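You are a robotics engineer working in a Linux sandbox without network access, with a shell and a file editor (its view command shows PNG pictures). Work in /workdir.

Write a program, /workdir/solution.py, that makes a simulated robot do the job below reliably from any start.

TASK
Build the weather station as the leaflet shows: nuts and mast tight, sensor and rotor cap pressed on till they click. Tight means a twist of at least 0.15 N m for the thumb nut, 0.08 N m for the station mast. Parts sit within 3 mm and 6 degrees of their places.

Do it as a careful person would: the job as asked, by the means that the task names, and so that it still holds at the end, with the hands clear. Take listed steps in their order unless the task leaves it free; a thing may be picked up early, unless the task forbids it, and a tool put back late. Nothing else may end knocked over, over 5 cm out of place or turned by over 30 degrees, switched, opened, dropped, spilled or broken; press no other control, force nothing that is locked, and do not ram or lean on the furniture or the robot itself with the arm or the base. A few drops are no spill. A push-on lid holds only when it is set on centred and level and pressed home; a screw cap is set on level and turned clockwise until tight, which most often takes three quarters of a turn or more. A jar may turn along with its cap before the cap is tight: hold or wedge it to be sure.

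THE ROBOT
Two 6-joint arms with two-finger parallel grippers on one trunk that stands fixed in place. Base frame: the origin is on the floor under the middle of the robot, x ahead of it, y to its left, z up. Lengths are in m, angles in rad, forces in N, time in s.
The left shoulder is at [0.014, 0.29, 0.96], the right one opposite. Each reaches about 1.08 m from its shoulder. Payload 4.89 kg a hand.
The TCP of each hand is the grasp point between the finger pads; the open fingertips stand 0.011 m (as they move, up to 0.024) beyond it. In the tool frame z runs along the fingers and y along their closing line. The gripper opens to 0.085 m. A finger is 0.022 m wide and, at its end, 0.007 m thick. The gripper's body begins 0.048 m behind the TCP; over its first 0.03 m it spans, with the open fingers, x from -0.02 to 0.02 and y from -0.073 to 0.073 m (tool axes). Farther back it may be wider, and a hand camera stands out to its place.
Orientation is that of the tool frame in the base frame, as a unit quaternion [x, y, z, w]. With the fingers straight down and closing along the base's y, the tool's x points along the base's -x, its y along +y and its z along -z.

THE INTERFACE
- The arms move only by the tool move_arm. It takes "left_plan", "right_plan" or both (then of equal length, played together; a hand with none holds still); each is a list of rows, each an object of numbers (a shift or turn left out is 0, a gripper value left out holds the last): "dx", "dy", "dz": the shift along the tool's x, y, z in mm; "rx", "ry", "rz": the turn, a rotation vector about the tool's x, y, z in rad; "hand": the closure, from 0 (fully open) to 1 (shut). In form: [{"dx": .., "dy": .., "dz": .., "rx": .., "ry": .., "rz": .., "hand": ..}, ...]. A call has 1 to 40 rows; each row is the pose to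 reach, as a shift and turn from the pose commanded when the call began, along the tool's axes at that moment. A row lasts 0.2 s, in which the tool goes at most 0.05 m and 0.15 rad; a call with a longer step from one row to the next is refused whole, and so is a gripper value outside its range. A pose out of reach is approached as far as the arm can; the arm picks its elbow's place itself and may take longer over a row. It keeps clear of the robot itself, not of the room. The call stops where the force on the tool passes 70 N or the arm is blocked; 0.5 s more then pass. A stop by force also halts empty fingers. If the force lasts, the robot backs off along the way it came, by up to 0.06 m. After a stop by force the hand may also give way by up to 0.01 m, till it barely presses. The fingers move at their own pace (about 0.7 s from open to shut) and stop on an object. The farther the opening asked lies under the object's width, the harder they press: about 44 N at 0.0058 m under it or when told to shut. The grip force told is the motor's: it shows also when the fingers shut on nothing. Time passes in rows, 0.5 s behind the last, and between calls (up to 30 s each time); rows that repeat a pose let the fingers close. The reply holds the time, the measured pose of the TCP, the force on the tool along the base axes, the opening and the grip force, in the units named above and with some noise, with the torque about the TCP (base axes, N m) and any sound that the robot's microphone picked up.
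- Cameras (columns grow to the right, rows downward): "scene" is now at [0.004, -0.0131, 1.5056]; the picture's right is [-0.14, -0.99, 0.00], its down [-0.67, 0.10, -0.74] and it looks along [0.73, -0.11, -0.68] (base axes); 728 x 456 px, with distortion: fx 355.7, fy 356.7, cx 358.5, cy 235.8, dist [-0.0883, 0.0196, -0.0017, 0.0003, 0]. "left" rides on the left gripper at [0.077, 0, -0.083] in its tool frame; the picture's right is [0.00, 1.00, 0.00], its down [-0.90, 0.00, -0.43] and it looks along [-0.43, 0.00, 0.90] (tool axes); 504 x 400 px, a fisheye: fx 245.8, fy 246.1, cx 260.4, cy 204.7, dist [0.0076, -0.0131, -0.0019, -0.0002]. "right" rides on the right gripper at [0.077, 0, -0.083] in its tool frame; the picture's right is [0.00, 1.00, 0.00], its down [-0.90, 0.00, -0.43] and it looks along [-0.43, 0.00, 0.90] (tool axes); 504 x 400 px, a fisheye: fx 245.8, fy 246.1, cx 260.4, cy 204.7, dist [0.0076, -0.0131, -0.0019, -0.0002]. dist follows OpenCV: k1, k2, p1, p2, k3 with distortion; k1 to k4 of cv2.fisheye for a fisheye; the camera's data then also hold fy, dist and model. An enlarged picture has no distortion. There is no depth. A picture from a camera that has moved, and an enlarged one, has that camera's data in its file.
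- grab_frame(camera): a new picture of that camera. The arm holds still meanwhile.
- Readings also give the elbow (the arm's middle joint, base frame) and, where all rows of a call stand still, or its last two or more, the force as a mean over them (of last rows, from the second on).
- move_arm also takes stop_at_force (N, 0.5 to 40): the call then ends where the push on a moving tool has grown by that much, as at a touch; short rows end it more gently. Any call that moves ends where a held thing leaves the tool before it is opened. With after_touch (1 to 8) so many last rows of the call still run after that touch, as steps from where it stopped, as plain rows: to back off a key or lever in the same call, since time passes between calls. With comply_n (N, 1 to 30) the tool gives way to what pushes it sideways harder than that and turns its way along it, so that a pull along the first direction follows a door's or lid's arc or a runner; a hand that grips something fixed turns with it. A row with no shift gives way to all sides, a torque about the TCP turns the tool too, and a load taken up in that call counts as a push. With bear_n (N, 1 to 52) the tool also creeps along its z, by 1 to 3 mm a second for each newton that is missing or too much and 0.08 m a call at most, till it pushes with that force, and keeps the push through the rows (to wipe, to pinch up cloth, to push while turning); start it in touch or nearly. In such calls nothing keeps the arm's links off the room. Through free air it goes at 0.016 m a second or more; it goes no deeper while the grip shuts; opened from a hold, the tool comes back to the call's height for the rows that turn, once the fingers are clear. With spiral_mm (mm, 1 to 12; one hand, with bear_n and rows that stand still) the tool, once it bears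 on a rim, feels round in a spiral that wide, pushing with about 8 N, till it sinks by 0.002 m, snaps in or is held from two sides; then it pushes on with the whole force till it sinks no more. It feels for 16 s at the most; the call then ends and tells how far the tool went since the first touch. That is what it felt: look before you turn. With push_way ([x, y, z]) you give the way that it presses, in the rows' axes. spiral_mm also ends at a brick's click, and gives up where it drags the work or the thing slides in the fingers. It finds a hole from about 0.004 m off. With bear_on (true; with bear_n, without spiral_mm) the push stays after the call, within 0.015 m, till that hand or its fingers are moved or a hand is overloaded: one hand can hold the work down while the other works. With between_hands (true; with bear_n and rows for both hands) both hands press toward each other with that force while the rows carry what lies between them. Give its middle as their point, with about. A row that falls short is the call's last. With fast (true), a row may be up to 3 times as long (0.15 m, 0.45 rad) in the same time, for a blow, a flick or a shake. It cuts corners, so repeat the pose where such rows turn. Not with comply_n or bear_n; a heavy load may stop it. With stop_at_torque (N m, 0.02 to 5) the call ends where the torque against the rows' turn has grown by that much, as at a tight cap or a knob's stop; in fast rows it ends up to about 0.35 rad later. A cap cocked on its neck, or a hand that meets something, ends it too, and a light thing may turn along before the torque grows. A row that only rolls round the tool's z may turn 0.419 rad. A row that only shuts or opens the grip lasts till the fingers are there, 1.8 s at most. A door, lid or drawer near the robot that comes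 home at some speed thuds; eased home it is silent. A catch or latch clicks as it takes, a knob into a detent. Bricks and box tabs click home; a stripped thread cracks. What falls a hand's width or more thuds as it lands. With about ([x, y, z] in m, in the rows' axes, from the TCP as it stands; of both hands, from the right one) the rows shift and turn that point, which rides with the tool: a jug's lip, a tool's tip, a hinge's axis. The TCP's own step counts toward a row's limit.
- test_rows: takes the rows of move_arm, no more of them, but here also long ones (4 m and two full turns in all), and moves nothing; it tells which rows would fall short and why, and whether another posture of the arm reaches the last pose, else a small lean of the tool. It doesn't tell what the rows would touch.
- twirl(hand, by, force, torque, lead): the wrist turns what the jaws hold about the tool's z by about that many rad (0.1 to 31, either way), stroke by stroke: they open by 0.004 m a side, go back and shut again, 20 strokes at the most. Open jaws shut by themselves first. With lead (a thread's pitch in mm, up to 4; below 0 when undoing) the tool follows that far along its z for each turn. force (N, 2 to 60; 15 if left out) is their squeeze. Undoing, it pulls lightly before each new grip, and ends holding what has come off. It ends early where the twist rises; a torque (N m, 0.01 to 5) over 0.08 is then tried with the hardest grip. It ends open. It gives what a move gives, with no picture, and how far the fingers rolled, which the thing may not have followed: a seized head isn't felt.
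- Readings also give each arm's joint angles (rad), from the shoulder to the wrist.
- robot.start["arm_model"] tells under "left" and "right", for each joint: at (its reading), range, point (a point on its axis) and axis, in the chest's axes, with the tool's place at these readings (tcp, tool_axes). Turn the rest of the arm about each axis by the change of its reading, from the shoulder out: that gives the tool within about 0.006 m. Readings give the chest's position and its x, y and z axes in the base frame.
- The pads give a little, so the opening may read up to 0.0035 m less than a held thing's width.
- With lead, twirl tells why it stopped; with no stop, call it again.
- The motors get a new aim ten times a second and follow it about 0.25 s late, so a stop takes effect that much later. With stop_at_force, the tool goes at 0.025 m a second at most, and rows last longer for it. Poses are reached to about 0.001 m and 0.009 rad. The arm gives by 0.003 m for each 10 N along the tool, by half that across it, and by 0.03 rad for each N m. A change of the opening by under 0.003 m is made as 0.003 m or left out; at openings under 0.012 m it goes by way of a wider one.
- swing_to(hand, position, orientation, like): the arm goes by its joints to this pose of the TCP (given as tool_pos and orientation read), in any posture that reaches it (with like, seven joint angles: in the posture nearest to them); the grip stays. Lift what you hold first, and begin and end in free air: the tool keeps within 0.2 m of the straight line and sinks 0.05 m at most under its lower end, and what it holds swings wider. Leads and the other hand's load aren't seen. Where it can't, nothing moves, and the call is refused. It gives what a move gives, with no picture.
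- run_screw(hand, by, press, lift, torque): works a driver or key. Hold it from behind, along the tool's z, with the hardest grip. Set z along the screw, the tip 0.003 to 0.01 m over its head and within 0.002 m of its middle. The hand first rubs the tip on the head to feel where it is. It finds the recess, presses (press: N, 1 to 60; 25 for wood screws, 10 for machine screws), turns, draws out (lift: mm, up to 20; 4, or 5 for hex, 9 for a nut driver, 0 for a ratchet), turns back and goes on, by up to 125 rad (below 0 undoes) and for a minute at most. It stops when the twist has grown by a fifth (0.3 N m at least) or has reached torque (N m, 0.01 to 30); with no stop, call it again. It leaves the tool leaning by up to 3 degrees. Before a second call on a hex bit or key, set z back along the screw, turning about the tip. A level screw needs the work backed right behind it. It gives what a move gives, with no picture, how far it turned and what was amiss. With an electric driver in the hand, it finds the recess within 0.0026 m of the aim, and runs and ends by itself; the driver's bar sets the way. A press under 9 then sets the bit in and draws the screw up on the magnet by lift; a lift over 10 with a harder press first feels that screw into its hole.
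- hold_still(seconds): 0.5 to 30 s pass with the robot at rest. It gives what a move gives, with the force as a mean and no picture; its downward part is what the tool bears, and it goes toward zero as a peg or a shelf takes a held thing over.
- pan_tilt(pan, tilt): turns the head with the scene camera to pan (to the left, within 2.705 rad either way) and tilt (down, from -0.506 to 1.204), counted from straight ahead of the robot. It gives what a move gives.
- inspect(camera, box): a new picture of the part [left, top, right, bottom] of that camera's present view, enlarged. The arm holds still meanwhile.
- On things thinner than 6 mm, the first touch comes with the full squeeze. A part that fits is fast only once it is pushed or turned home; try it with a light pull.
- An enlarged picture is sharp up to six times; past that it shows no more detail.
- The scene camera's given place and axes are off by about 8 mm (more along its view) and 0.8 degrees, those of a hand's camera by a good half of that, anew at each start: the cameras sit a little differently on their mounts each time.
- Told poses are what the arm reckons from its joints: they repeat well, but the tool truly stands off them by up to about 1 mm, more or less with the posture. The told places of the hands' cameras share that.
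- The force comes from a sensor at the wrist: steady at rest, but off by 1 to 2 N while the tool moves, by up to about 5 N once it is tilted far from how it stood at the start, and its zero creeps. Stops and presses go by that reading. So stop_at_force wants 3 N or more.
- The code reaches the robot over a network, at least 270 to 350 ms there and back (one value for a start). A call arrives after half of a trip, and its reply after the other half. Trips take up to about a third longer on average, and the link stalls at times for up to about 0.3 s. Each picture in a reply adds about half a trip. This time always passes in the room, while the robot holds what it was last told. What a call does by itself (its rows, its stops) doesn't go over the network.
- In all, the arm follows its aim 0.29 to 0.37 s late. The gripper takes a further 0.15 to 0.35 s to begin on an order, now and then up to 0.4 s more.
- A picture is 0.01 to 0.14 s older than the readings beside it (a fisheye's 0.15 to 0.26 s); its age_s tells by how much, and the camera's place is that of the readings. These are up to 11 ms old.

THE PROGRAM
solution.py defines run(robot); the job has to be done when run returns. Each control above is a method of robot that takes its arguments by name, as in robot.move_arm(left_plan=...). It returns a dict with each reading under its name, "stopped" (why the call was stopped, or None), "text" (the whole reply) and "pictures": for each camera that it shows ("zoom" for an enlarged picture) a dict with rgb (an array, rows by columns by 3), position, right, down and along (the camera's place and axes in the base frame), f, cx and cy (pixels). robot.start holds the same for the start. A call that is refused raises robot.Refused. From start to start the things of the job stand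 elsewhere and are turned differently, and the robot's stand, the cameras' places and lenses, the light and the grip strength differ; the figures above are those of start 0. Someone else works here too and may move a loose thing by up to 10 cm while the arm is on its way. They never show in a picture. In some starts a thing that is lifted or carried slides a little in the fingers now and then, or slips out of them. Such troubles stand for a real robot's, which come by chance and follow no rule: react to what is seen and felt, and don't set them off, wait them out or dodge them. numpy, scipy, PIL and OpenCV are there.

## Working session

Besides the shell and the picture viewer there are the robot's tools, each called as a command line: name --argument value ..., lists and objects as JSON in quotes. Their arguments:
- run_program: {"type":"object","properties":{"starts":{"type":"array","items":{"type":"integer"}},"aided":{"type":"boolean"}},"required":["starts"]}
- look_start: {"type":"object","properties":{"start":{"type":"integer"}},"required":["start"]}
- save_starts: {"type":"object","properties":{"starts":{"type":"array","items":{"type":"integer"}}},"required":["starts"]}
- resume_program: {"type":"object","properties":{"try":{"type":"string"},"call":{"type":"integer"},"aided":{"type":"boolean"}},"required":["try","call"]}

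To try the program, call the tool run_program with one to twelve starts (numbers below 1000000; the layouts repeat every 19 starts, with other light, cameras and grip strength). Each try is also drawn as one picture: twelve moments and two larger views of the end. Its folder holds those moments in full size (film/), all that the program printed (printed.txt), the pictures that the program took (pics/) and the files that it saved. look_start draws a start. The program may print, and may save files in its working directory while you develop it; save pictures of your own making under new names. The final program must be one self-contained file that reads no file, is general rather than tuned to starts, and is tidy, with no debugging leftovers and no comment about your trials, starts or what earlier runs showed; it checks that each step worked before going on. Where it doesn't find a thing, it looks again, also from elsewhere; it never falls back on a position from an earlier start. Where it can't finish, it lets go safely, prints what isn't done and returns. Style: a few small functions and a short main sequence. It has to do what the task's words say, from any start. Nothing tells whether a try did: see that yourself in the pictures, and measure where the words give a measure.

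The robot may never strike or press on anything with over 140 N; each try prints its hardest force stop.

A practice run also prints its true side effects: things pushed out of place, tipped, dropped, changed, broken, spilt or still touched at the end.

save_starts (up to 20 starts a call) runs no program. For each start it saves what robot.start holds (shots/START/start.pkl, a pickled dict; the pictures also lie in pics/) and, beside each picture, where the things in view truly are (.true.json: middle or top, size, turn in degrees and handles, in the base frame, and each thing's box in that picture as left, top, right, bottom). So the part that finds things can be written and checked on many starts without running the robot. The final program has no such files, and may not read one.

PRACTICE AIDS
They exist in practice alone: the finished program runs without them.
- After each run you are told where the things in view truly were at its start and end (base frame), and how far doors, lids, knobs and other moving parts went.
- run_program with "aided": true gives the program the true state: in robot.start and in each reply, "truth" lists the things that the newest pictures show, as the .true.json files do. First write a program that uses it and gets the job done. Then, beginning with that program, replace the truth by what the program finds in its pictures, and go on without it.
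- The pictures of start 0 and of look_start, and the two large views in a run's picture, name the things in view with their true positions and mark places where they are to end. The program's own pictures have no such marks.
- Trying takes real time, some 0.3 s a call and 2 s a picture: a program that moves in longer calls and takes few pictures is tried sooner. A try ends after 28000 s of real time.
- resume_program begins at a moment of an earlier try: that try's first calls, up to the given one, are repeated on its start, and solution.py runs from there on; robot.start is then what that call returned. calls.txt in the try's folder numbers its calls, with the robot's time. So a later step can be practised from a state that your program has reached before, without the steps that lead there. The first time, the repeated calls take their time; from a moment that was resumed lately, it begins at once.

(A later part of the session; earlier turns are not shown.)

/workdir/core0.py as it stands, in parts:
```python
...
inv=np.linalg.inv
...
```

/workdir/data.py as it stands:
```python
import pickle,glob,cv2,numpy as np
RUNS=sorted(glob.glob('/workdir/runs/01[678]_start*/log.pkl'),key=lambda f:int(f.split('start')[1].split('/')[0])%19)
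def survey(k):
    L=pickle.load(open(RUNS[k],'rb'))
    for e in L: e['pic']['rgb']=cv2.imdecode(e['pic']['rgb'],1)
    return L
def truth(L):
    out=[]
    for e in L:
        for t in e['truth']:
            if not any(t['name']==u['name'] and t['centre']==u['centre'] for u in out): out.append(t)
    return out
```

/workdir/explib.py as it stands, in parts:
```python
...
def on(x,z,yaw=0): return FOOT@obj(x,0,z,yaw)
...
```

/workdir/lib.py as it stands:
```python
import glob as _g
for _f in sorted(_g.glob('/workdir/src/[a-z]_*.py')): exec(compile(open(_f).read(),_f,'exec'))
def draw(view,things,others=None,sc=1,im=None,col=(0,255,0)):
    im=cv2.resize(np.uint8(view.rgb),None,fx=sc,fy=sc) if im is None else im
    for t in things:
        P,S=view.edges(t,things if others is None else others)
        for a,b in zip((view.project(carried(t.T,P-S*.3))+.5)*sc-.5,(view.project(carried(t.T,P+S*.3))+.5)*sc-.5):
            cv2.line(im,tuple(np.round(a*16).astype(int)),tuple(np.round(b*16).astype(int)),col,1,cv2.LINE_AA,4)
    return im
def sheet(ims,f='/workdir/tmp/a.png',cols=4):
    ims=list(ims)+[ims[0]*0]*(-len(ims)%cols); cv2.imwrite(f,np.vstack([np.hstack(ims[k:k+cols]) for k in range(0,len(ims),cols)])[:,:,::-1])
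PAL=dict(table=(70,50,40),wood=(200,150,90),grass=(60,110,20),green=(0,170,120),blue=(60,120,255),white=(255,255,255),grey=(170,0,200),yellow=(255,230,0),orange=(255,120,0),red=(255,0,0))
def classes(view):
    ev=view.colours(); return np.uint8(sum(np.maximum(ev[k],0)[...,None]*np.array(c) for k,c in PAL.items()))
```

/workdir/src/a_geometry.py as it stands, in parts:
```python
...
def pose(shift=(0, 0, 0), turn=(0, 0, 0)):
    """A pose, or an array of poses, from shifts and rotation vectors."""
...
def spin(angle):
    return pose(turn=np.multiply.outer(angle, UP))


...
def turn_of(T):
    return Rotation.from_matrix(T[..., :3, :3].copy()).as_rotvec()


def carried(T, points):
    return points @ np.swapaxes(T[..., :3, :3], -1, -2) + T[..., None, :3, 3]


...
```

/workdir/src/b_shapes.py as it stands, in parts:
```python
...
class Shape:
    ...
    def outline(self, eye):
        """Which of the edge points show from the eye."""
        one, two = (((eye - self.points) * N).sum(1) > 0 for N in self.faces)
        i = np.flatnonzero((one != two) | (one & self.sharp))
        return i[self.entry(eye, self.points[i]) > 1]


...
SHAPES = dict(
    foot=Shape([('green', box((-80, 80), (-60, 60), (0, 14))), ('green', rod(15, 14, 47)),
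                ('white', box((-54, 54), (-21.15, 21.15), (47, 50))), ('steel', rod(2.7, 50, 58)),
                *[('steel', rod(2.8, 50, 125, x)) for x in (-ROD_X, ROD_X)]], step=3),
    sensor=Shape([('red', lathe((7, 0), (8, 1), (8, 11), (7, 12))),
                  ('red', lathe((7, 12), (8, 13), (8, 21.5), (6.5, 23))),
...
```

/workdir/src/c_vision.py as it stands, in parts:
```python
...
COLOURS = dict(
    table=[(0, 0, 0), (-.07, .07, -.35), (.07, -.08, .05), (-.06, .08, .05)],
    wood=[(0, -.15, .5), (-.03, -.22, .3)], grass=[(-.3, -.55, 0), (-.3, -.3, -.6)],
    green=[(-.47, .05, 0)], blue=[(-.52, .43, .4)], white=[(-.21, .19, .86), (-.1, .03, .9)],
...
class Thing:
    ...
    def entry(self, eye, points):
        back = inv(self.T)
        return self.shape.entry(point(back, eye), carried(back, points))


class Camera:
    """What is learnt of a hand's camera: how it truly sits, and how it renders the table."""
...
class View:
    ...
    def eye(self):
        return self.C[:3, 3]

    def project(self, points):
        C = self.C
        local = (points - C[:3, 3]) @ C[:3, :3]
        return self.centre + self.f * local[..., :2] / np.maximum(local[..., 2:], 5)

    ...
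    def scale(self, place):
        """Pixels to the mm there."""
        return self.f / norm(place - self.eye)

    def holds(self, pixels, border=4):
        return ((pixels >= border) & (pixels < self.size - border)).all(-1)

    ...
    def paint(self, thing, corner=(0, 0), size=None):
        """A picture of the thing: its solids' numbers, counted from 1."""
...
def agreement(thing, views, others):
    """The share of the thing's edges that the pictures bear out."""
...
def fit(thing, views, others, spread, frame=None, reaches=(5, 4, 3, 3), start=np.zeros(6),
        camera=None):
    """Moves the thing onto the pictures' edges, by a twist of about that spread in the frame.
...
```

View /workdir/tmp/a.png

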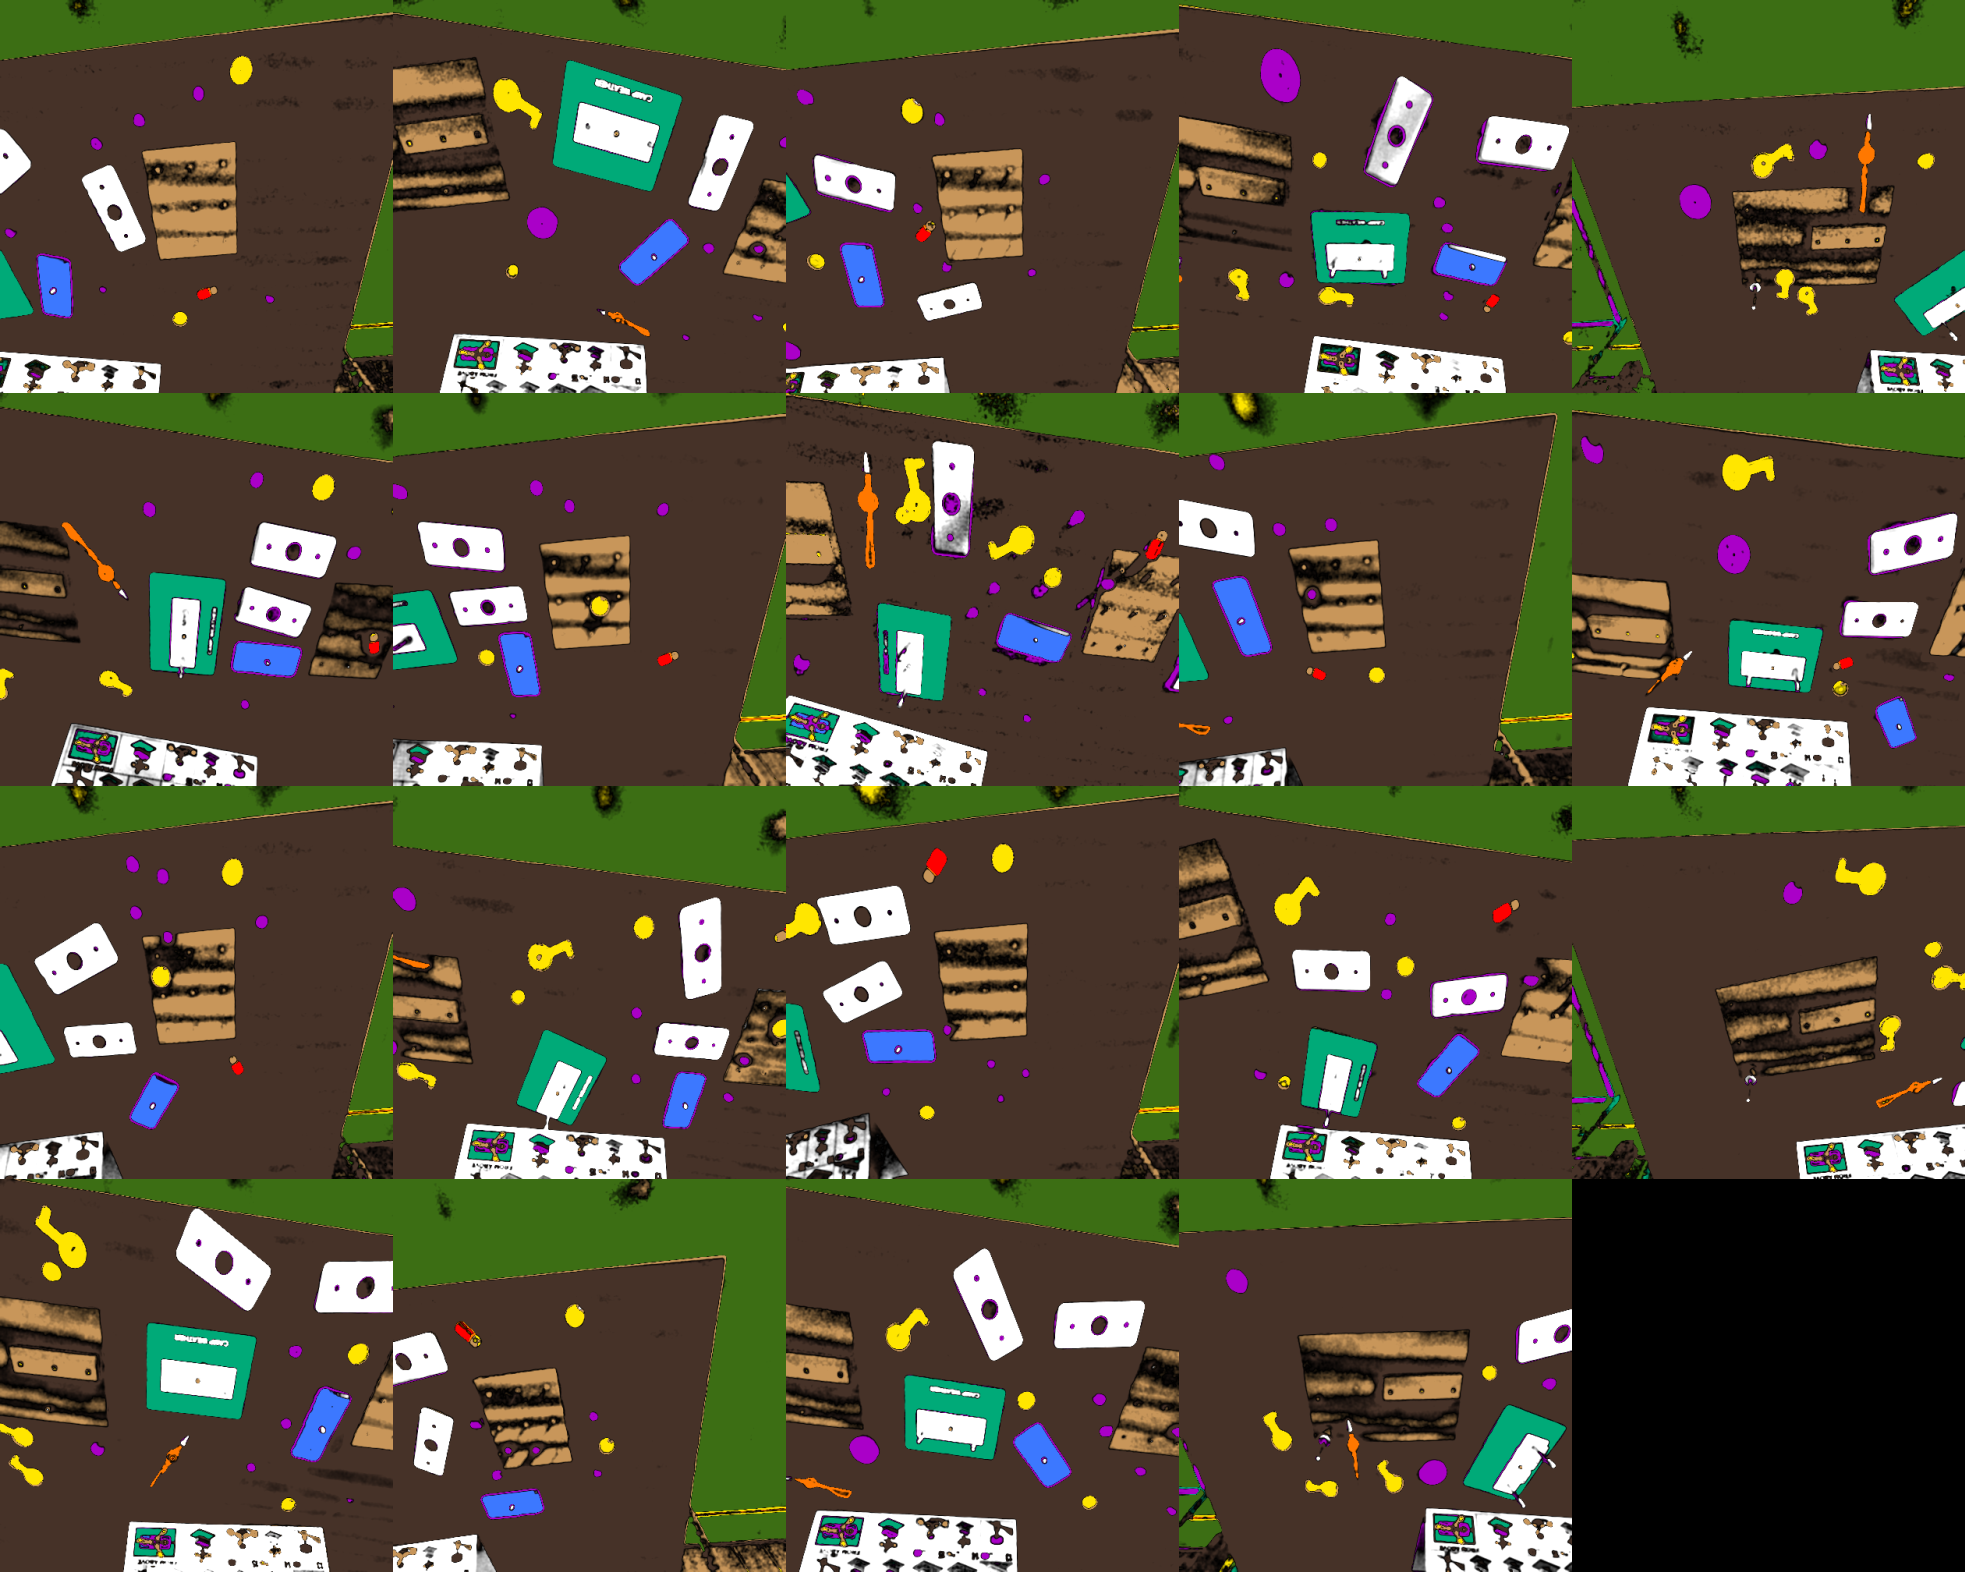

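```bash
cd /workdir && cat >> src/b_shapes.py <<'EOF'

# The ways in which a thing can lie, and how many turns about its axis leave it the same.
UPRIGHT, FLIPPED, LYING = np.eye(4), pose(turn=(pi, 0, 0)), pose(turn=(0, pi / 2, 0))
ROLLED = pose(turn=(pi / 2, 0, 0))
RESTS = dict(
    sensor=[UPRIGHT, LYING, FLIPPED], spacer=[UPRIGHT, LYING], louvre=[UPRIGHT, FLIPPED],
    roof=[UPRIGHT, FLIPPED], nut=[UPRIGHT, LYING, FLIPPED], mast=[UPRIGHT, LYING],
    vane=[UPRIGHT, ROLLED, inv(ROLLED)], collar=[UPRIGHT, LYING], hub=[UPRIGHT, LYING, FLIPPED],
    cup=[pose(turn=(0, -.17, 0)) @ ROLLED, pose(turn=(0, .08, 0)) @ inv(ROLLED)],
    cap=[UPRIGHT, LYING, FLIPPED], foot=[UPRIGHT], peg_board=[UPRIGHT], rotor_board=[UPRIGHT],
    leaflet=[UPRIGHT])
ROUND = 24
TURNS = dict(sensor=ROUND, spacer=ROUND, nut=ROUND, mast=ROUND, collar=ROUND, cap=ROUND, hub=3,
             louvre=2, roof=2, foot=2, peg_board=2, leaflet=2, rotor_board=1, vane=1, cup=1)
FIXTURES = 'leaflet', 'rotor_board', 'peg_board'
EOF
cat > src/d_find.py <<'EOF'


# ---------------------------------------------------------------- finding things

def resting(kind, rest, yaw, place):
    """A thing that lies in that way, with its middle over the place on which it stands."""
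    thing = Thing(kind, spin(yaw) @ rest)
    lowest = carried(thing.T, thing.shape.corners)[:, 2].min()
    thing.T = pose(place - np.r_[thing.middle[:2], lowest]) @ thing.T
    return thing


def yaws(kind, rest):
    """The turns on the table that give the thing another outline."""
    if abs(rest[2, 2]) < .9:
        return np.arange(0, 2 * pi, pi / 12)
    return [0.] if TURNS[kind] > 2 else np.arange(0, 2 * pi / TURNS[kind], pi / 18)


def ground(view, pixel, things):
    """Where the sight through a pixel meets the table or something on it."""
    ray = view.ray(pixel)
    end = view.eye + ray * (TABLE - view.eye[2]) / min(ray[2], -.05)
    share = min([1] + [thing.entry(view.eye, end[None])[0] for thing in things])
    return view.eye + share * (end - view.eye)


def slide_to(thing, view, pixel):
    ray, middle = view.ray(pixel), thing.middle
    thing.T = pose(view.eye + ray * (middle[2] - view.eye[2]) / ray[2] - middle) @ thing.T


def colour_match(thing, view, colours, reach):
    """Slides the thing to where it covers the most of its colours. Gives that area, and its own."""
    pixels = view.project(carried(thing.T, thing.shape.corners))
    low = np.int32(np.clip(pixels.min(0) - 1, -reach, view.size))
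    size = np.int32(np.clip(pixels.max(0) + 2, 0, view.size + reach)) - low
    if size.min() < 2:
        return 0, 1
    labels, score = view.paint(thing, low, size), 0
    crop = np.float32([[1, 0, reach - low[0]], [0, 1, reach - low[1]]])
    for colour in set(thing.shape.colours):
        mask = np.float32([0] + [c == colour for c in thing.shape.colours])[labels]
        patch = cv2.warpAffine(colours[colour], crop, (size + 2 * reach).tolist(), flags=0)
        score += cv2.matchTemplate(patch, mask, cv2.TM_CCORR)
    shift = np.array(cv2.minMaxLoc(score)[3]) - reach
    slide_to(thing, view, view.project(thing.middle) + shift)
    area = view.scale(thing.middle) ** 2
    return score.max() / area, max(np.count_nonzero(labels), 1) / area


def explain(view, colours, thing, margin=2.):
    """Takes what the thing accounts for out of the colour pictures."""
    labels = view.paint(thing)
    if labels.any():
        width = 2 * int(margin * view.scale(thing.middle) + 1.5) + 1
        covered = cv2.dilate(labels, np.ones((width, width), np.uint8)) > 0
        own = {*thing.shape.colours, 'steel'}
        for colour in colours if thing.kind in ('leaflet', 'finger', 'palm') else own:
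            colours[colour][covered] = np.minimum(colours[colour][covered], 0) * (
                thing.kind in FIXTURES[1:])


def blobs(view, picture):
    """The patches of a colour, largest first: middle pixel, size, pixel count, wholly in view."""
    _, _, stats, middles = cv2.connectedComponentsWithStats(np.uint8(picture > .15))
    return [(middles[k], stats[k, 2:4].max(), stats[k, 4],
             view.holds(np.array([stats[k, :2], stats[k, :2] + stats[k, 2:4]]), 1).all())
            for k in 1 + np.argsort(-stats[1:, 4])]


def guesses(kinds, view, colours, pixel, base, reach, count=3):
    """The likeliest ways for things of those kinds to lie at a pixel, judged by colour."""
    ranked = []
    for kind in kinds:
        for rest in RESTS[kind]:
            tried = []
            for yaw in yaws(kind, rest):
                thing = resting(kind, rest, yaw, base)
                slide_to(thing, view, pixel)
                tried.append((*colour_match(thing, view, colours, reach), thing))
            tried.sort(key=lambda guess: -guess[0])
            other_way = [g for g in tried if (g[2].T[:3, :3] * tried[0][2].T[:3, :3]).sum() < 1]
            ranked += tried[:1] + other_way[:1]
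    ranked.sort(key=lambda guess: -guess[0])
    return [g for g in ranked[:count] if g[0] > .75 * ranked[0][0] > 0]


# For each colour: the kinds that show it, with the least patch, in square mm, that each gives.
SIGNS = dict(
    white=dict(leaflet=12000, louvre=2500), wood=dict(rotor_board=20000, peg_board=9000),
    green=dict(foot=6000), blue=dict(roof=2500), orange=dict(vane=150), red=dict(sensor=90),
    yellow=dict(cup=550, nut=200, collar=100), grey=dict(hub=600, cap=220, spacer=70),
    steel=dict(mast=30))


def identify(view, colours, things, colour, blob):
    """The thing that a patch of colour is, if any."""
    pixel, size, count, whole = blob
    base = ground(view, pixel, things)
    area = count / view.scale(base) ** 2
    kinds = [kind for kind, least in SIGNS[colour].items() if area > least
             and (whole or kind == 'leaflet') and size < 7 * SHAPES[kind].radius * view.scale(base)
             and sum(t.kind == kind for t in things) < LIMITS.get(kind, 99)]
    best, best_merit = None, 0
    for score, own, thing in guesses(kinds, view, colours, pixel, base, int(size * .4) + 4, 4):
        colour_match(thing, view, colours, 8)
        lean = 1e-3 if thing.kind in FIXTURES + ('foot',) else .04
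        fit(thing, [view], things, (3, 3, .5, lean, lean, .2), reaches=(6, 4, 3, 3))
        thing.edges, thing.fill = agreement(thing, [view], things), score / own
        merit = score * (thing.edges + .3)
        if merit > best_merit:
            best, best_merit = thing, merit
    return best


LIMITS = dict(leaflet=1, rotor_board=1, peg_board=1, foot=1)


def discover(view, things, signs):
    """Adds the things that show in the picture and are not yet known."""
    colours = view.colours()
    for thing in things + view.fingers:
        explain(view, colours, thing)
    for colour in signs:
        tried, fresh = set(), True
        while fresh:
            fresh = False
            for blob in blobs(view, colours[colour]):
                if tuple(blob[0]) in tried or blob[2] < 25:
                    continue
                tried.add(tuple(blob[0]))
                thing = identify(view, colours, things, colour, blob)
                if thing and ACCEPT(thing,view):
                    things.append(thing)
                    explain(view, colours, thing)
                    fresh = True
                    break
EOF
sed -i 's/wood=\[(0, -.15, .5), (-.03, -.22, .3)\]/wood=[(0, -.15, .5), (-.04, -.13, .25)]/; s/table=\[(0, 0, 0), (-.07, .07, -.35), (.07, -.08, .05)/table=[(0, 0, 0), (-.1, .1, -.4), (.07, -.06, .05)/' src/c_vision.py
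cat > t2.py <<'EOF'
from lib import *
import lib
from data import survey
import time,sys,pickle
def ACCEPT(t,v):
    return t.fill>.15 and t.edges>.15
lib.ACCEPT=ACCEPT
ims=[]; out={}
for k in range(19):
    L=survey(k); cams=dict(left=Camera(),right=Camera()); V=[View(e['pic'],cams[e['side']]) for e in L]
    W=[v for v,e in zip(V,L) if e['name']=='wide']; W=[W[1],W[0],W[2]]
    t=time.time(); things=[]
    for v in W: discover(v,things,['white','wood','green'])
    print(k,round(time.time()-t,1),[(t.kind[:5],round(t.fill,2),round(t.edges,2)) for t in things])
    out[k]=[(t.kind,t.T) for t in things]
    if k in(1,4,7,13): ims+=[draw(v,things) for v in W]
pickle.dump(out,open('tmp/fix.pkl','wb'))
sheet(ims,cols=4)
EOF
python t2.py
```

```text
0 1.2 [('louvr', np.float64(0.73), np.float64(0.85)), ('louvr', np.float64(0.69), np.float64(0.62)), ('louvr', np.float64(0.59), np.float64(0.48)), ('foot', np.float64(0.33), np.float64(0.53)), ('peg_b', np.float64(0.23), np.float64(0.32))]
1 1.7 [('louvr', np.float64(0.57), np.float64(0.44)), ('louvr', np.float64(0.66), np.float64(0.52)), ('foot', np.float64(0.4), np.float64(0.56)), ('peg_b', np.float64(0.46), np.float64(0.28)), ('louvr', np.float64(0.8), np.float64(0.9))]
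2 1.4 [('louvr', np.float64(0.57), np.float64(0.35)), ('louvr', np.float64(0.73), np.float64(0.85)), ('louvr', np.float64(0.79), np.float64(0.67)), ('foot', np.float64(0.36), np.float64(0.5)), ('peg_b', np.float64(0.45), np.float64(0.39))]
3 2.2 [('louvr', np.float64(0.58), np.float64(0.83)), ('louvr', np.float64(0.75), np.float64(0.76)), ('louvr', np.float64(0.66), np.float64(0.49)), ('foot', np.float64(0.36), np.float64(0.46)), ('peg_b', np.float64(0.42), np.float64(0.28))]
4 1.6 [('louvr', np.float64(0.67), np.float64(0.76)), ('louvr', np.float64(0.69), np.float64(0.64)), ('louvr', np.float64(0.66), np.float64(0.49)), ('foot', np.float64(0.27), np.float64(0.63)), ('peg_b', np.float64(0.35), np.float64(0.35))]
5 1.4 [('louvr', np.float64(0.67), np.float64(0.9)), ('louvr', np.float64(0.66), np.float64(0.87)), ('louvr', np.float64(0.53), np.float64(0.49)), ('foot', np.float64(0.3), np.float64(0.5)), ('peg_b', np.float64(0.36), np.float64(0.39))]
6 1.3 [('louvr', np.float64(0.82), np.float64(0.74)), ('louvr', np.float64(0.81), np.float64(0.82)), ('louvr', np.float64(0.7), np.float64(0.61)), ('foot', np.float64(0.39), np.float64(0.56)), ('rotor', np.float64(0.21), np.float64(0.49)), ('peg_b', np.float64(0.62), np.float64(0.61))]
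7 1.3 [('louvr', np.float64(0.48), np.float64(0.98)), ('louvr', np.float64(0.55), np.float64(0.4)), ('foot', np.float64(0.31), np.float64(0.48)), ('rotor', np.float64(0.54), np.float64(0.3)), ('louvr', np.float64(0.66), np.float64(0.85)), ('peg_b', np.float64(0.73), np.float64(0.74))]
8 1.2 [('louvr', np.float64(0.68), np.float64(0.93)), ('louvr', np.float64(0.73), np.float64(0.9)), ('louvr', np.float64(0.6), np.float64(0.44)), ('foot', np.float64(0.33), np.float64(0.54)), ('peg_b', np.float64(0.28), np.float64(0.36))]
9 1.0 [('leafl', np.float64(0.17), np.float64(0.41)), ('louvr', np.float64(0.67), np.float64(0.86)), ('louvr', np.float64(0.69), np.float64(0.79)), ('louvr', np.float64(0.6), np.float64(0.4)), ('foot', np.float64(0.32), np.float64(0.65)), ('rotor', np.float64(0.35), np.float64(0.55)), ('peg_b', np.float64(0.77), np.float64(0.8))]
10 1.1 [('louvr', np.float64(0.8), np.float64(0.85)), ('louvr', np.float64(0.64), np.float64(0.55)), ('louvr', np.float64(0.78), np.float64(0.75)), ('foot', np.float64(0.36), np.float64(0.56)), ('peg_b', np.float64(0.65), np.float64(0.62))]
11 1.1 [('louvr', np.float64(0.83), np.float64(0.74)), ('louvr', np.float64(0.84), np.float64(0.74)), ('foot', np.float64(0.67), np.float64(0.57)), ('peg_b', np.float64(0.58), np.float64(0.69))]
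12 1.3 [('louvr', np.float64(0.68), np.float64(0.84)), ('louvr', np.float64(0.72), np.float64(0.79)), ('louvr', np.float64(0.56), np.float64(0.37)), ('foot', np.float64(0.28), np.float64(0.47)), ('peg_b', np.float64(0.24), np.float64(0.33)), ('louvr', np.float64(0.2), np.float64(0.58))]
13 1.3 [('louvr', np.float64(0.73), np.float64(0.95)), ('louvr', np.float64(0.67), np.float64(0.84)), ('louvr', np.float64(0.61), np.float64(0.58)), ('foot', np.float64(0.3), np.float64(0.51)), ('rotor', np.float64(0.39), np.float64(0.4)), ('peg_b', np.float64(0.68), np.float64(0.77))]
14 1.2 [('louvr', np.float64(0.75), np.float64(0.85)), ('louvr', np.float64(0.62), np.float64(0.54)), ('louvr', np.float64(0.69), np.float64(0.63)), ('foot', np.float64(0.39), np.float64(0.65)), ('peg_b', np.float64(0.39), np.float64(0.32))]
15 1.8 [('louvr', np.float64(0.74), np.float64(0.82)), ('louvr', np.float64(0.66), np.float64(0.5)), ('foot', np.float64(0.41), np.float64(0.55)), ('peg_b', np.float64(0.41), np.float64(0.36)), ('louvr', np.float64(0.71), np.float64(0.87))]
16 1.3 [('louvr', np.float64(0.8), np.float64(0.77)), ('louvr', np.float64(0.55), np.float64(0.45)), ('louvr', np.float64(0.81), np.float64(0.84)), ('peg_b', np.float64(0.52), np.float64(0.57)), ('foot', np.float64(0.39), np.float64(0.55)), ('rotor', np.float64(0.2), np.float64(0.28))]
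17 1.4 [('louvr', np.float64(0.76), np.float64(0.69)), ('louvr', np.float64(0.8), np.float64(0.81)), ('louvr', np.float64(0.69), np.float64(0.58)), ('foot', np.float64(0.38), np.float64(0.65)), ('peg_b', np.float64(0.64), np.float64(0.77))]
18 1.2 [('louvr', np.float64(0.76), np.float64(0.97)), ('louvr', np.float64(0.57), np.float64(0.56)), ('foot', np.float64(0.28), np.float64(0.53)), ('peg_b', np.float64(0.34), np.float64(0.41)), ('louvr', np.float64(0.78), np.float64(0.93))]
```

View /workdir/tmp/a.png

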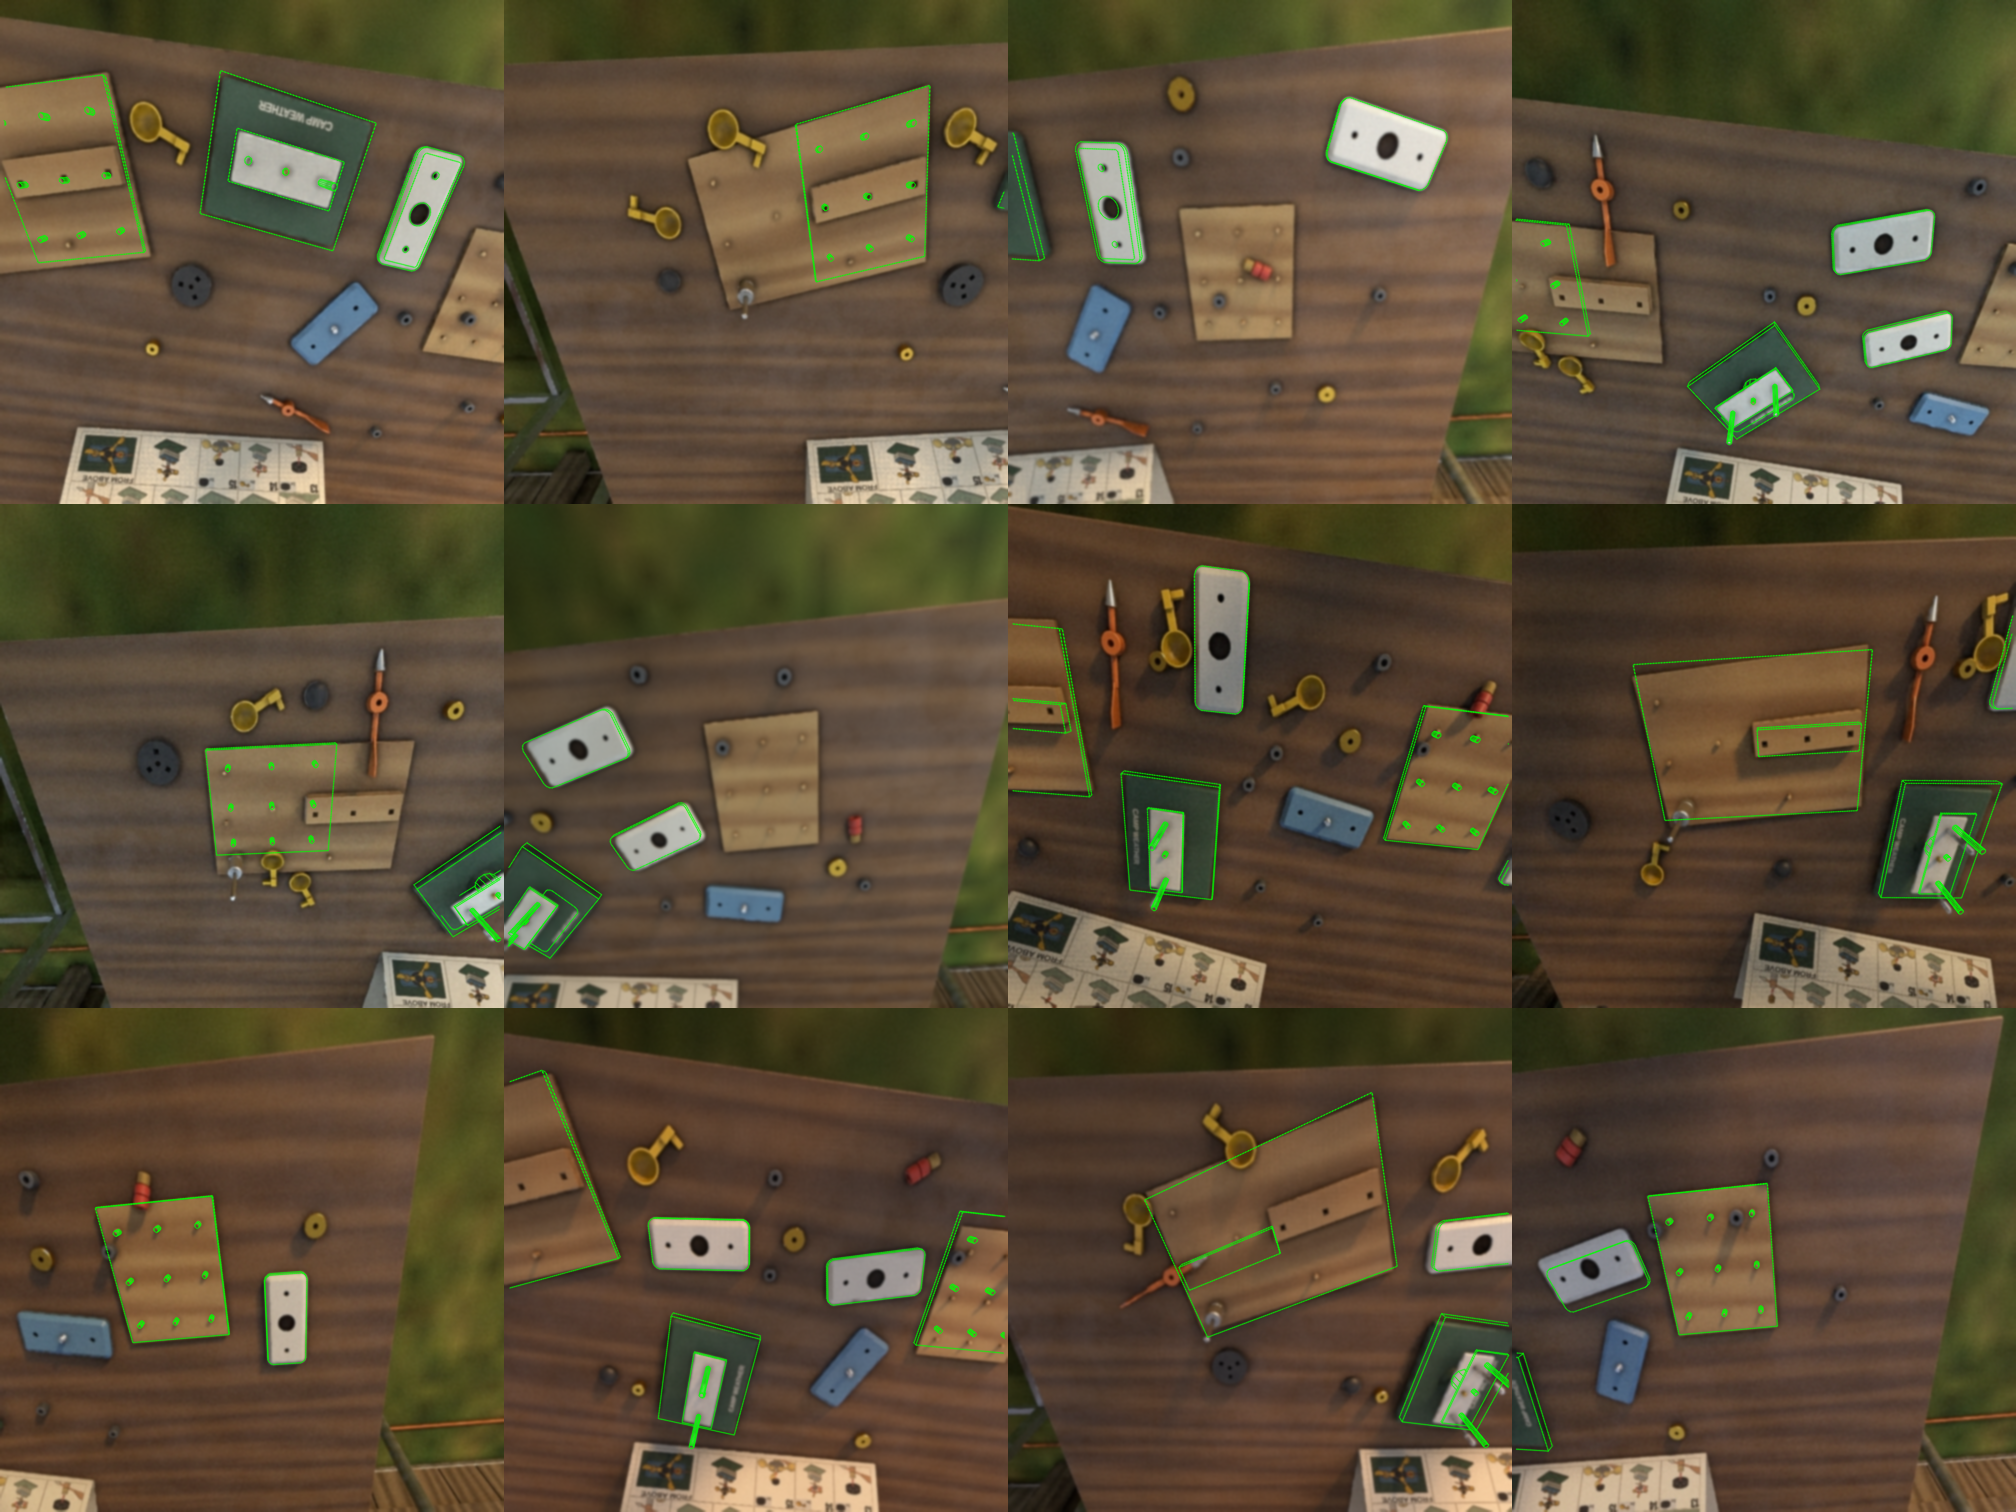

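```bash
cd /workdir && cat >> src/d_find.py <<'EOF'


def mosaic(views):
    """The pictures laid flat on the table, as a camera far above would see them."""
    flat = View(dict(rgb=np.zeros((260, 520, 3)), right=(0, -1, 0), down=(-1, 0, 0), f=1e4,
                     along=(0, 0, -1), position=(.9, -.15, 30.74), cx=260, cy=130), Camera())
    rows, columns = np.indices((260, 520))
    places = np.dstack([1290 - 3. * rows, 630 - 3. * columns, np.full(rows.shape, TABLE + 8)])
    colours, nearest = {c: np.zeros(rows.shape, np.float32) for c in ('wood', 'white')}, np.inf
    for view in views:
        pixels = np.float32(view.project(places))
        distance = np.where(view.holds(pixels), norm(places - view.eye, axis=2), np.inf)
        better, nearest, seen = distance < nearest, np.minimum(distance, nearest), view.colours()
        for c in colours:
            colours[c][better] = cv2.remap(seen[c], pixels, None, cv2.INTER_LINEAR)[better]
    return flat, colours


def find_fixtures(views):
    """The leaflet and the two boards that the parts came on."""
    flat, colours = mosaic(views)
    colours['wood'] = np.where(colours['wood'] == 0, -1, colours['wood'] + .5)
    found = []
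    for kind in FIXTURES:
        guess = guesses([kind], flat, colours, flat.centre, np.array([0, 0, TABLE]), 230)[0][2]
        options = [Thing(kind, guess.T @ turn) for turn in spin(np.array([0, pi]))]
        for thing in options:
            fit(thing, views, found, (9, 9, .1, 1e-4, 1e-4, .1), reaches=(16, 12, 8, 6, 4, 3))
        found.append(max(options, key=lambda thing: agreement(thing, views, found)))
        colours['wood'][flat.paint(found[-1]) > 0] = -1
    return found
EOF
cat > t2.py <<'EOF'
from lib import *
import lib
from data import survey
import time,sys,pickle
ims=[]; out={}
for k in range(19):
    L=survey(k); cams=dict(left=Camera(),right=Camera()); V=[View(e['pic'],cams[e['side']]) for e in L]
    W=[v for v,e in zip(V,L) if e['name']=='wide']
    t=time.time(); things=find_fixtures(W)
    print(k,round(time.time()-t,1),' '.join(f"{t.kind[:5]} {agreement(t,W,things):.2f} {t.T[0,3]:.0f} {t.T[1,3]:.0f} {np.degrees(turn_of(t.T)[2]):.0f} |" for t in things))
    out[k]=[(t.kind,t.T) for t in things]
    if k in(1,4,7,13): ims+=[draw(v,things) for v in W]
pickle.dump(out,open('tmp/fix.pkl','wb'))
sheet(ims,cols=4)
EOF
python t2.py
```

```text
0 0.7 leafl 0.25 1209 -129 -172 | rotor 0.48 799 -429 -179 | peg_b 0.50 790 198 0 |
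1 0.6 leafl 0.60 1165 -207 1 | rotor 0.57 736 -427 -169 | peg_b 0.53 807 177 177 |
2 0.7 leafl 0.56 1187 -127 -180 | rotor 0.56 795 -410 -179 | peg_b 0.57 798 198 180 |
3 0.7 leafl 0.40 1175 -57 -6 | rotor 0.50 791 -416 177 | peg_b 0.64 793 205 180 |
4 0.7 leafl 0.36 1259 -73 -172 | rotor 0.51 854 -422 1 | peg_b 0.59 816 213 -179 |
5 0.6 leafl 0.28 1216 -192 -171 | rotor 0.53 797 -480 179 | peg_b 0.53 822 132 2 |
6 0.7 leafl 0.75 1154 -150 -8 | rotor 0.39 826 -409 1 | peg_b 0.54 791 200 180 |
7 0.6 leafl 0.37 1191 -335 177 | rotor 0.49 766 -506 -176 | peg_b 0.55 787 98 180 |
8 0.7 leafl 0.31 1226 -204 -161 | rotor 0.48 822 -491 -1 | peg_b 0.51 792 145 0 |
9 0.8 leafl 0.59 1118 -181 -180 | rotor 0.50 868 -448 -179 | peg_b 0.49 771 197 2 |
10 0.8 leafl 0.32 1202 -195 18 | rotor 0.42 815 -396 -180 | peg_b 0.56 790 198 -180 |
11 0.6 leafl 0.74 1174 -173 0 | rotor 0.38 844 -483 -0 | peg_b 0.37 842 174 -0 |
12 0.7 leafl 0.39 1142 -239 -168 | rotor 0.46 834 -437 3 | peg_b 0.34 782 207 179 |
13 0.8 leafl 0.44 1174 -131 -179 | rotor 0.44 747 -477 17 | peg_b 0.51 783 146 0 |
14 0.9 leafl 0.37 1209 -210 -163 | rotor 0.48 845 -443 9 | peg_b 0.53 795 197 -176 |
15 0.9 leafl 0.43 1172 -57 1 | rotor 0.53 791 -431 -180 | peg_b 0.61 795 202 -180 |
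16 0.9 leafl 0.77 1200 -278 6 | rotor 0.39 781 -554 -177 | peg_b 0.45 842 88 2 |
17 0.8 leafl 0.26 1196 -239 19 | rotor 0.42 799 -481 0 | peg_b 0.56 786 148 0 |
18 0.7 leafl 0.28 1188 -198 -172 | rotor 0.50 804 -482 180 | peg_b 0.46 819 157 -179 |
```

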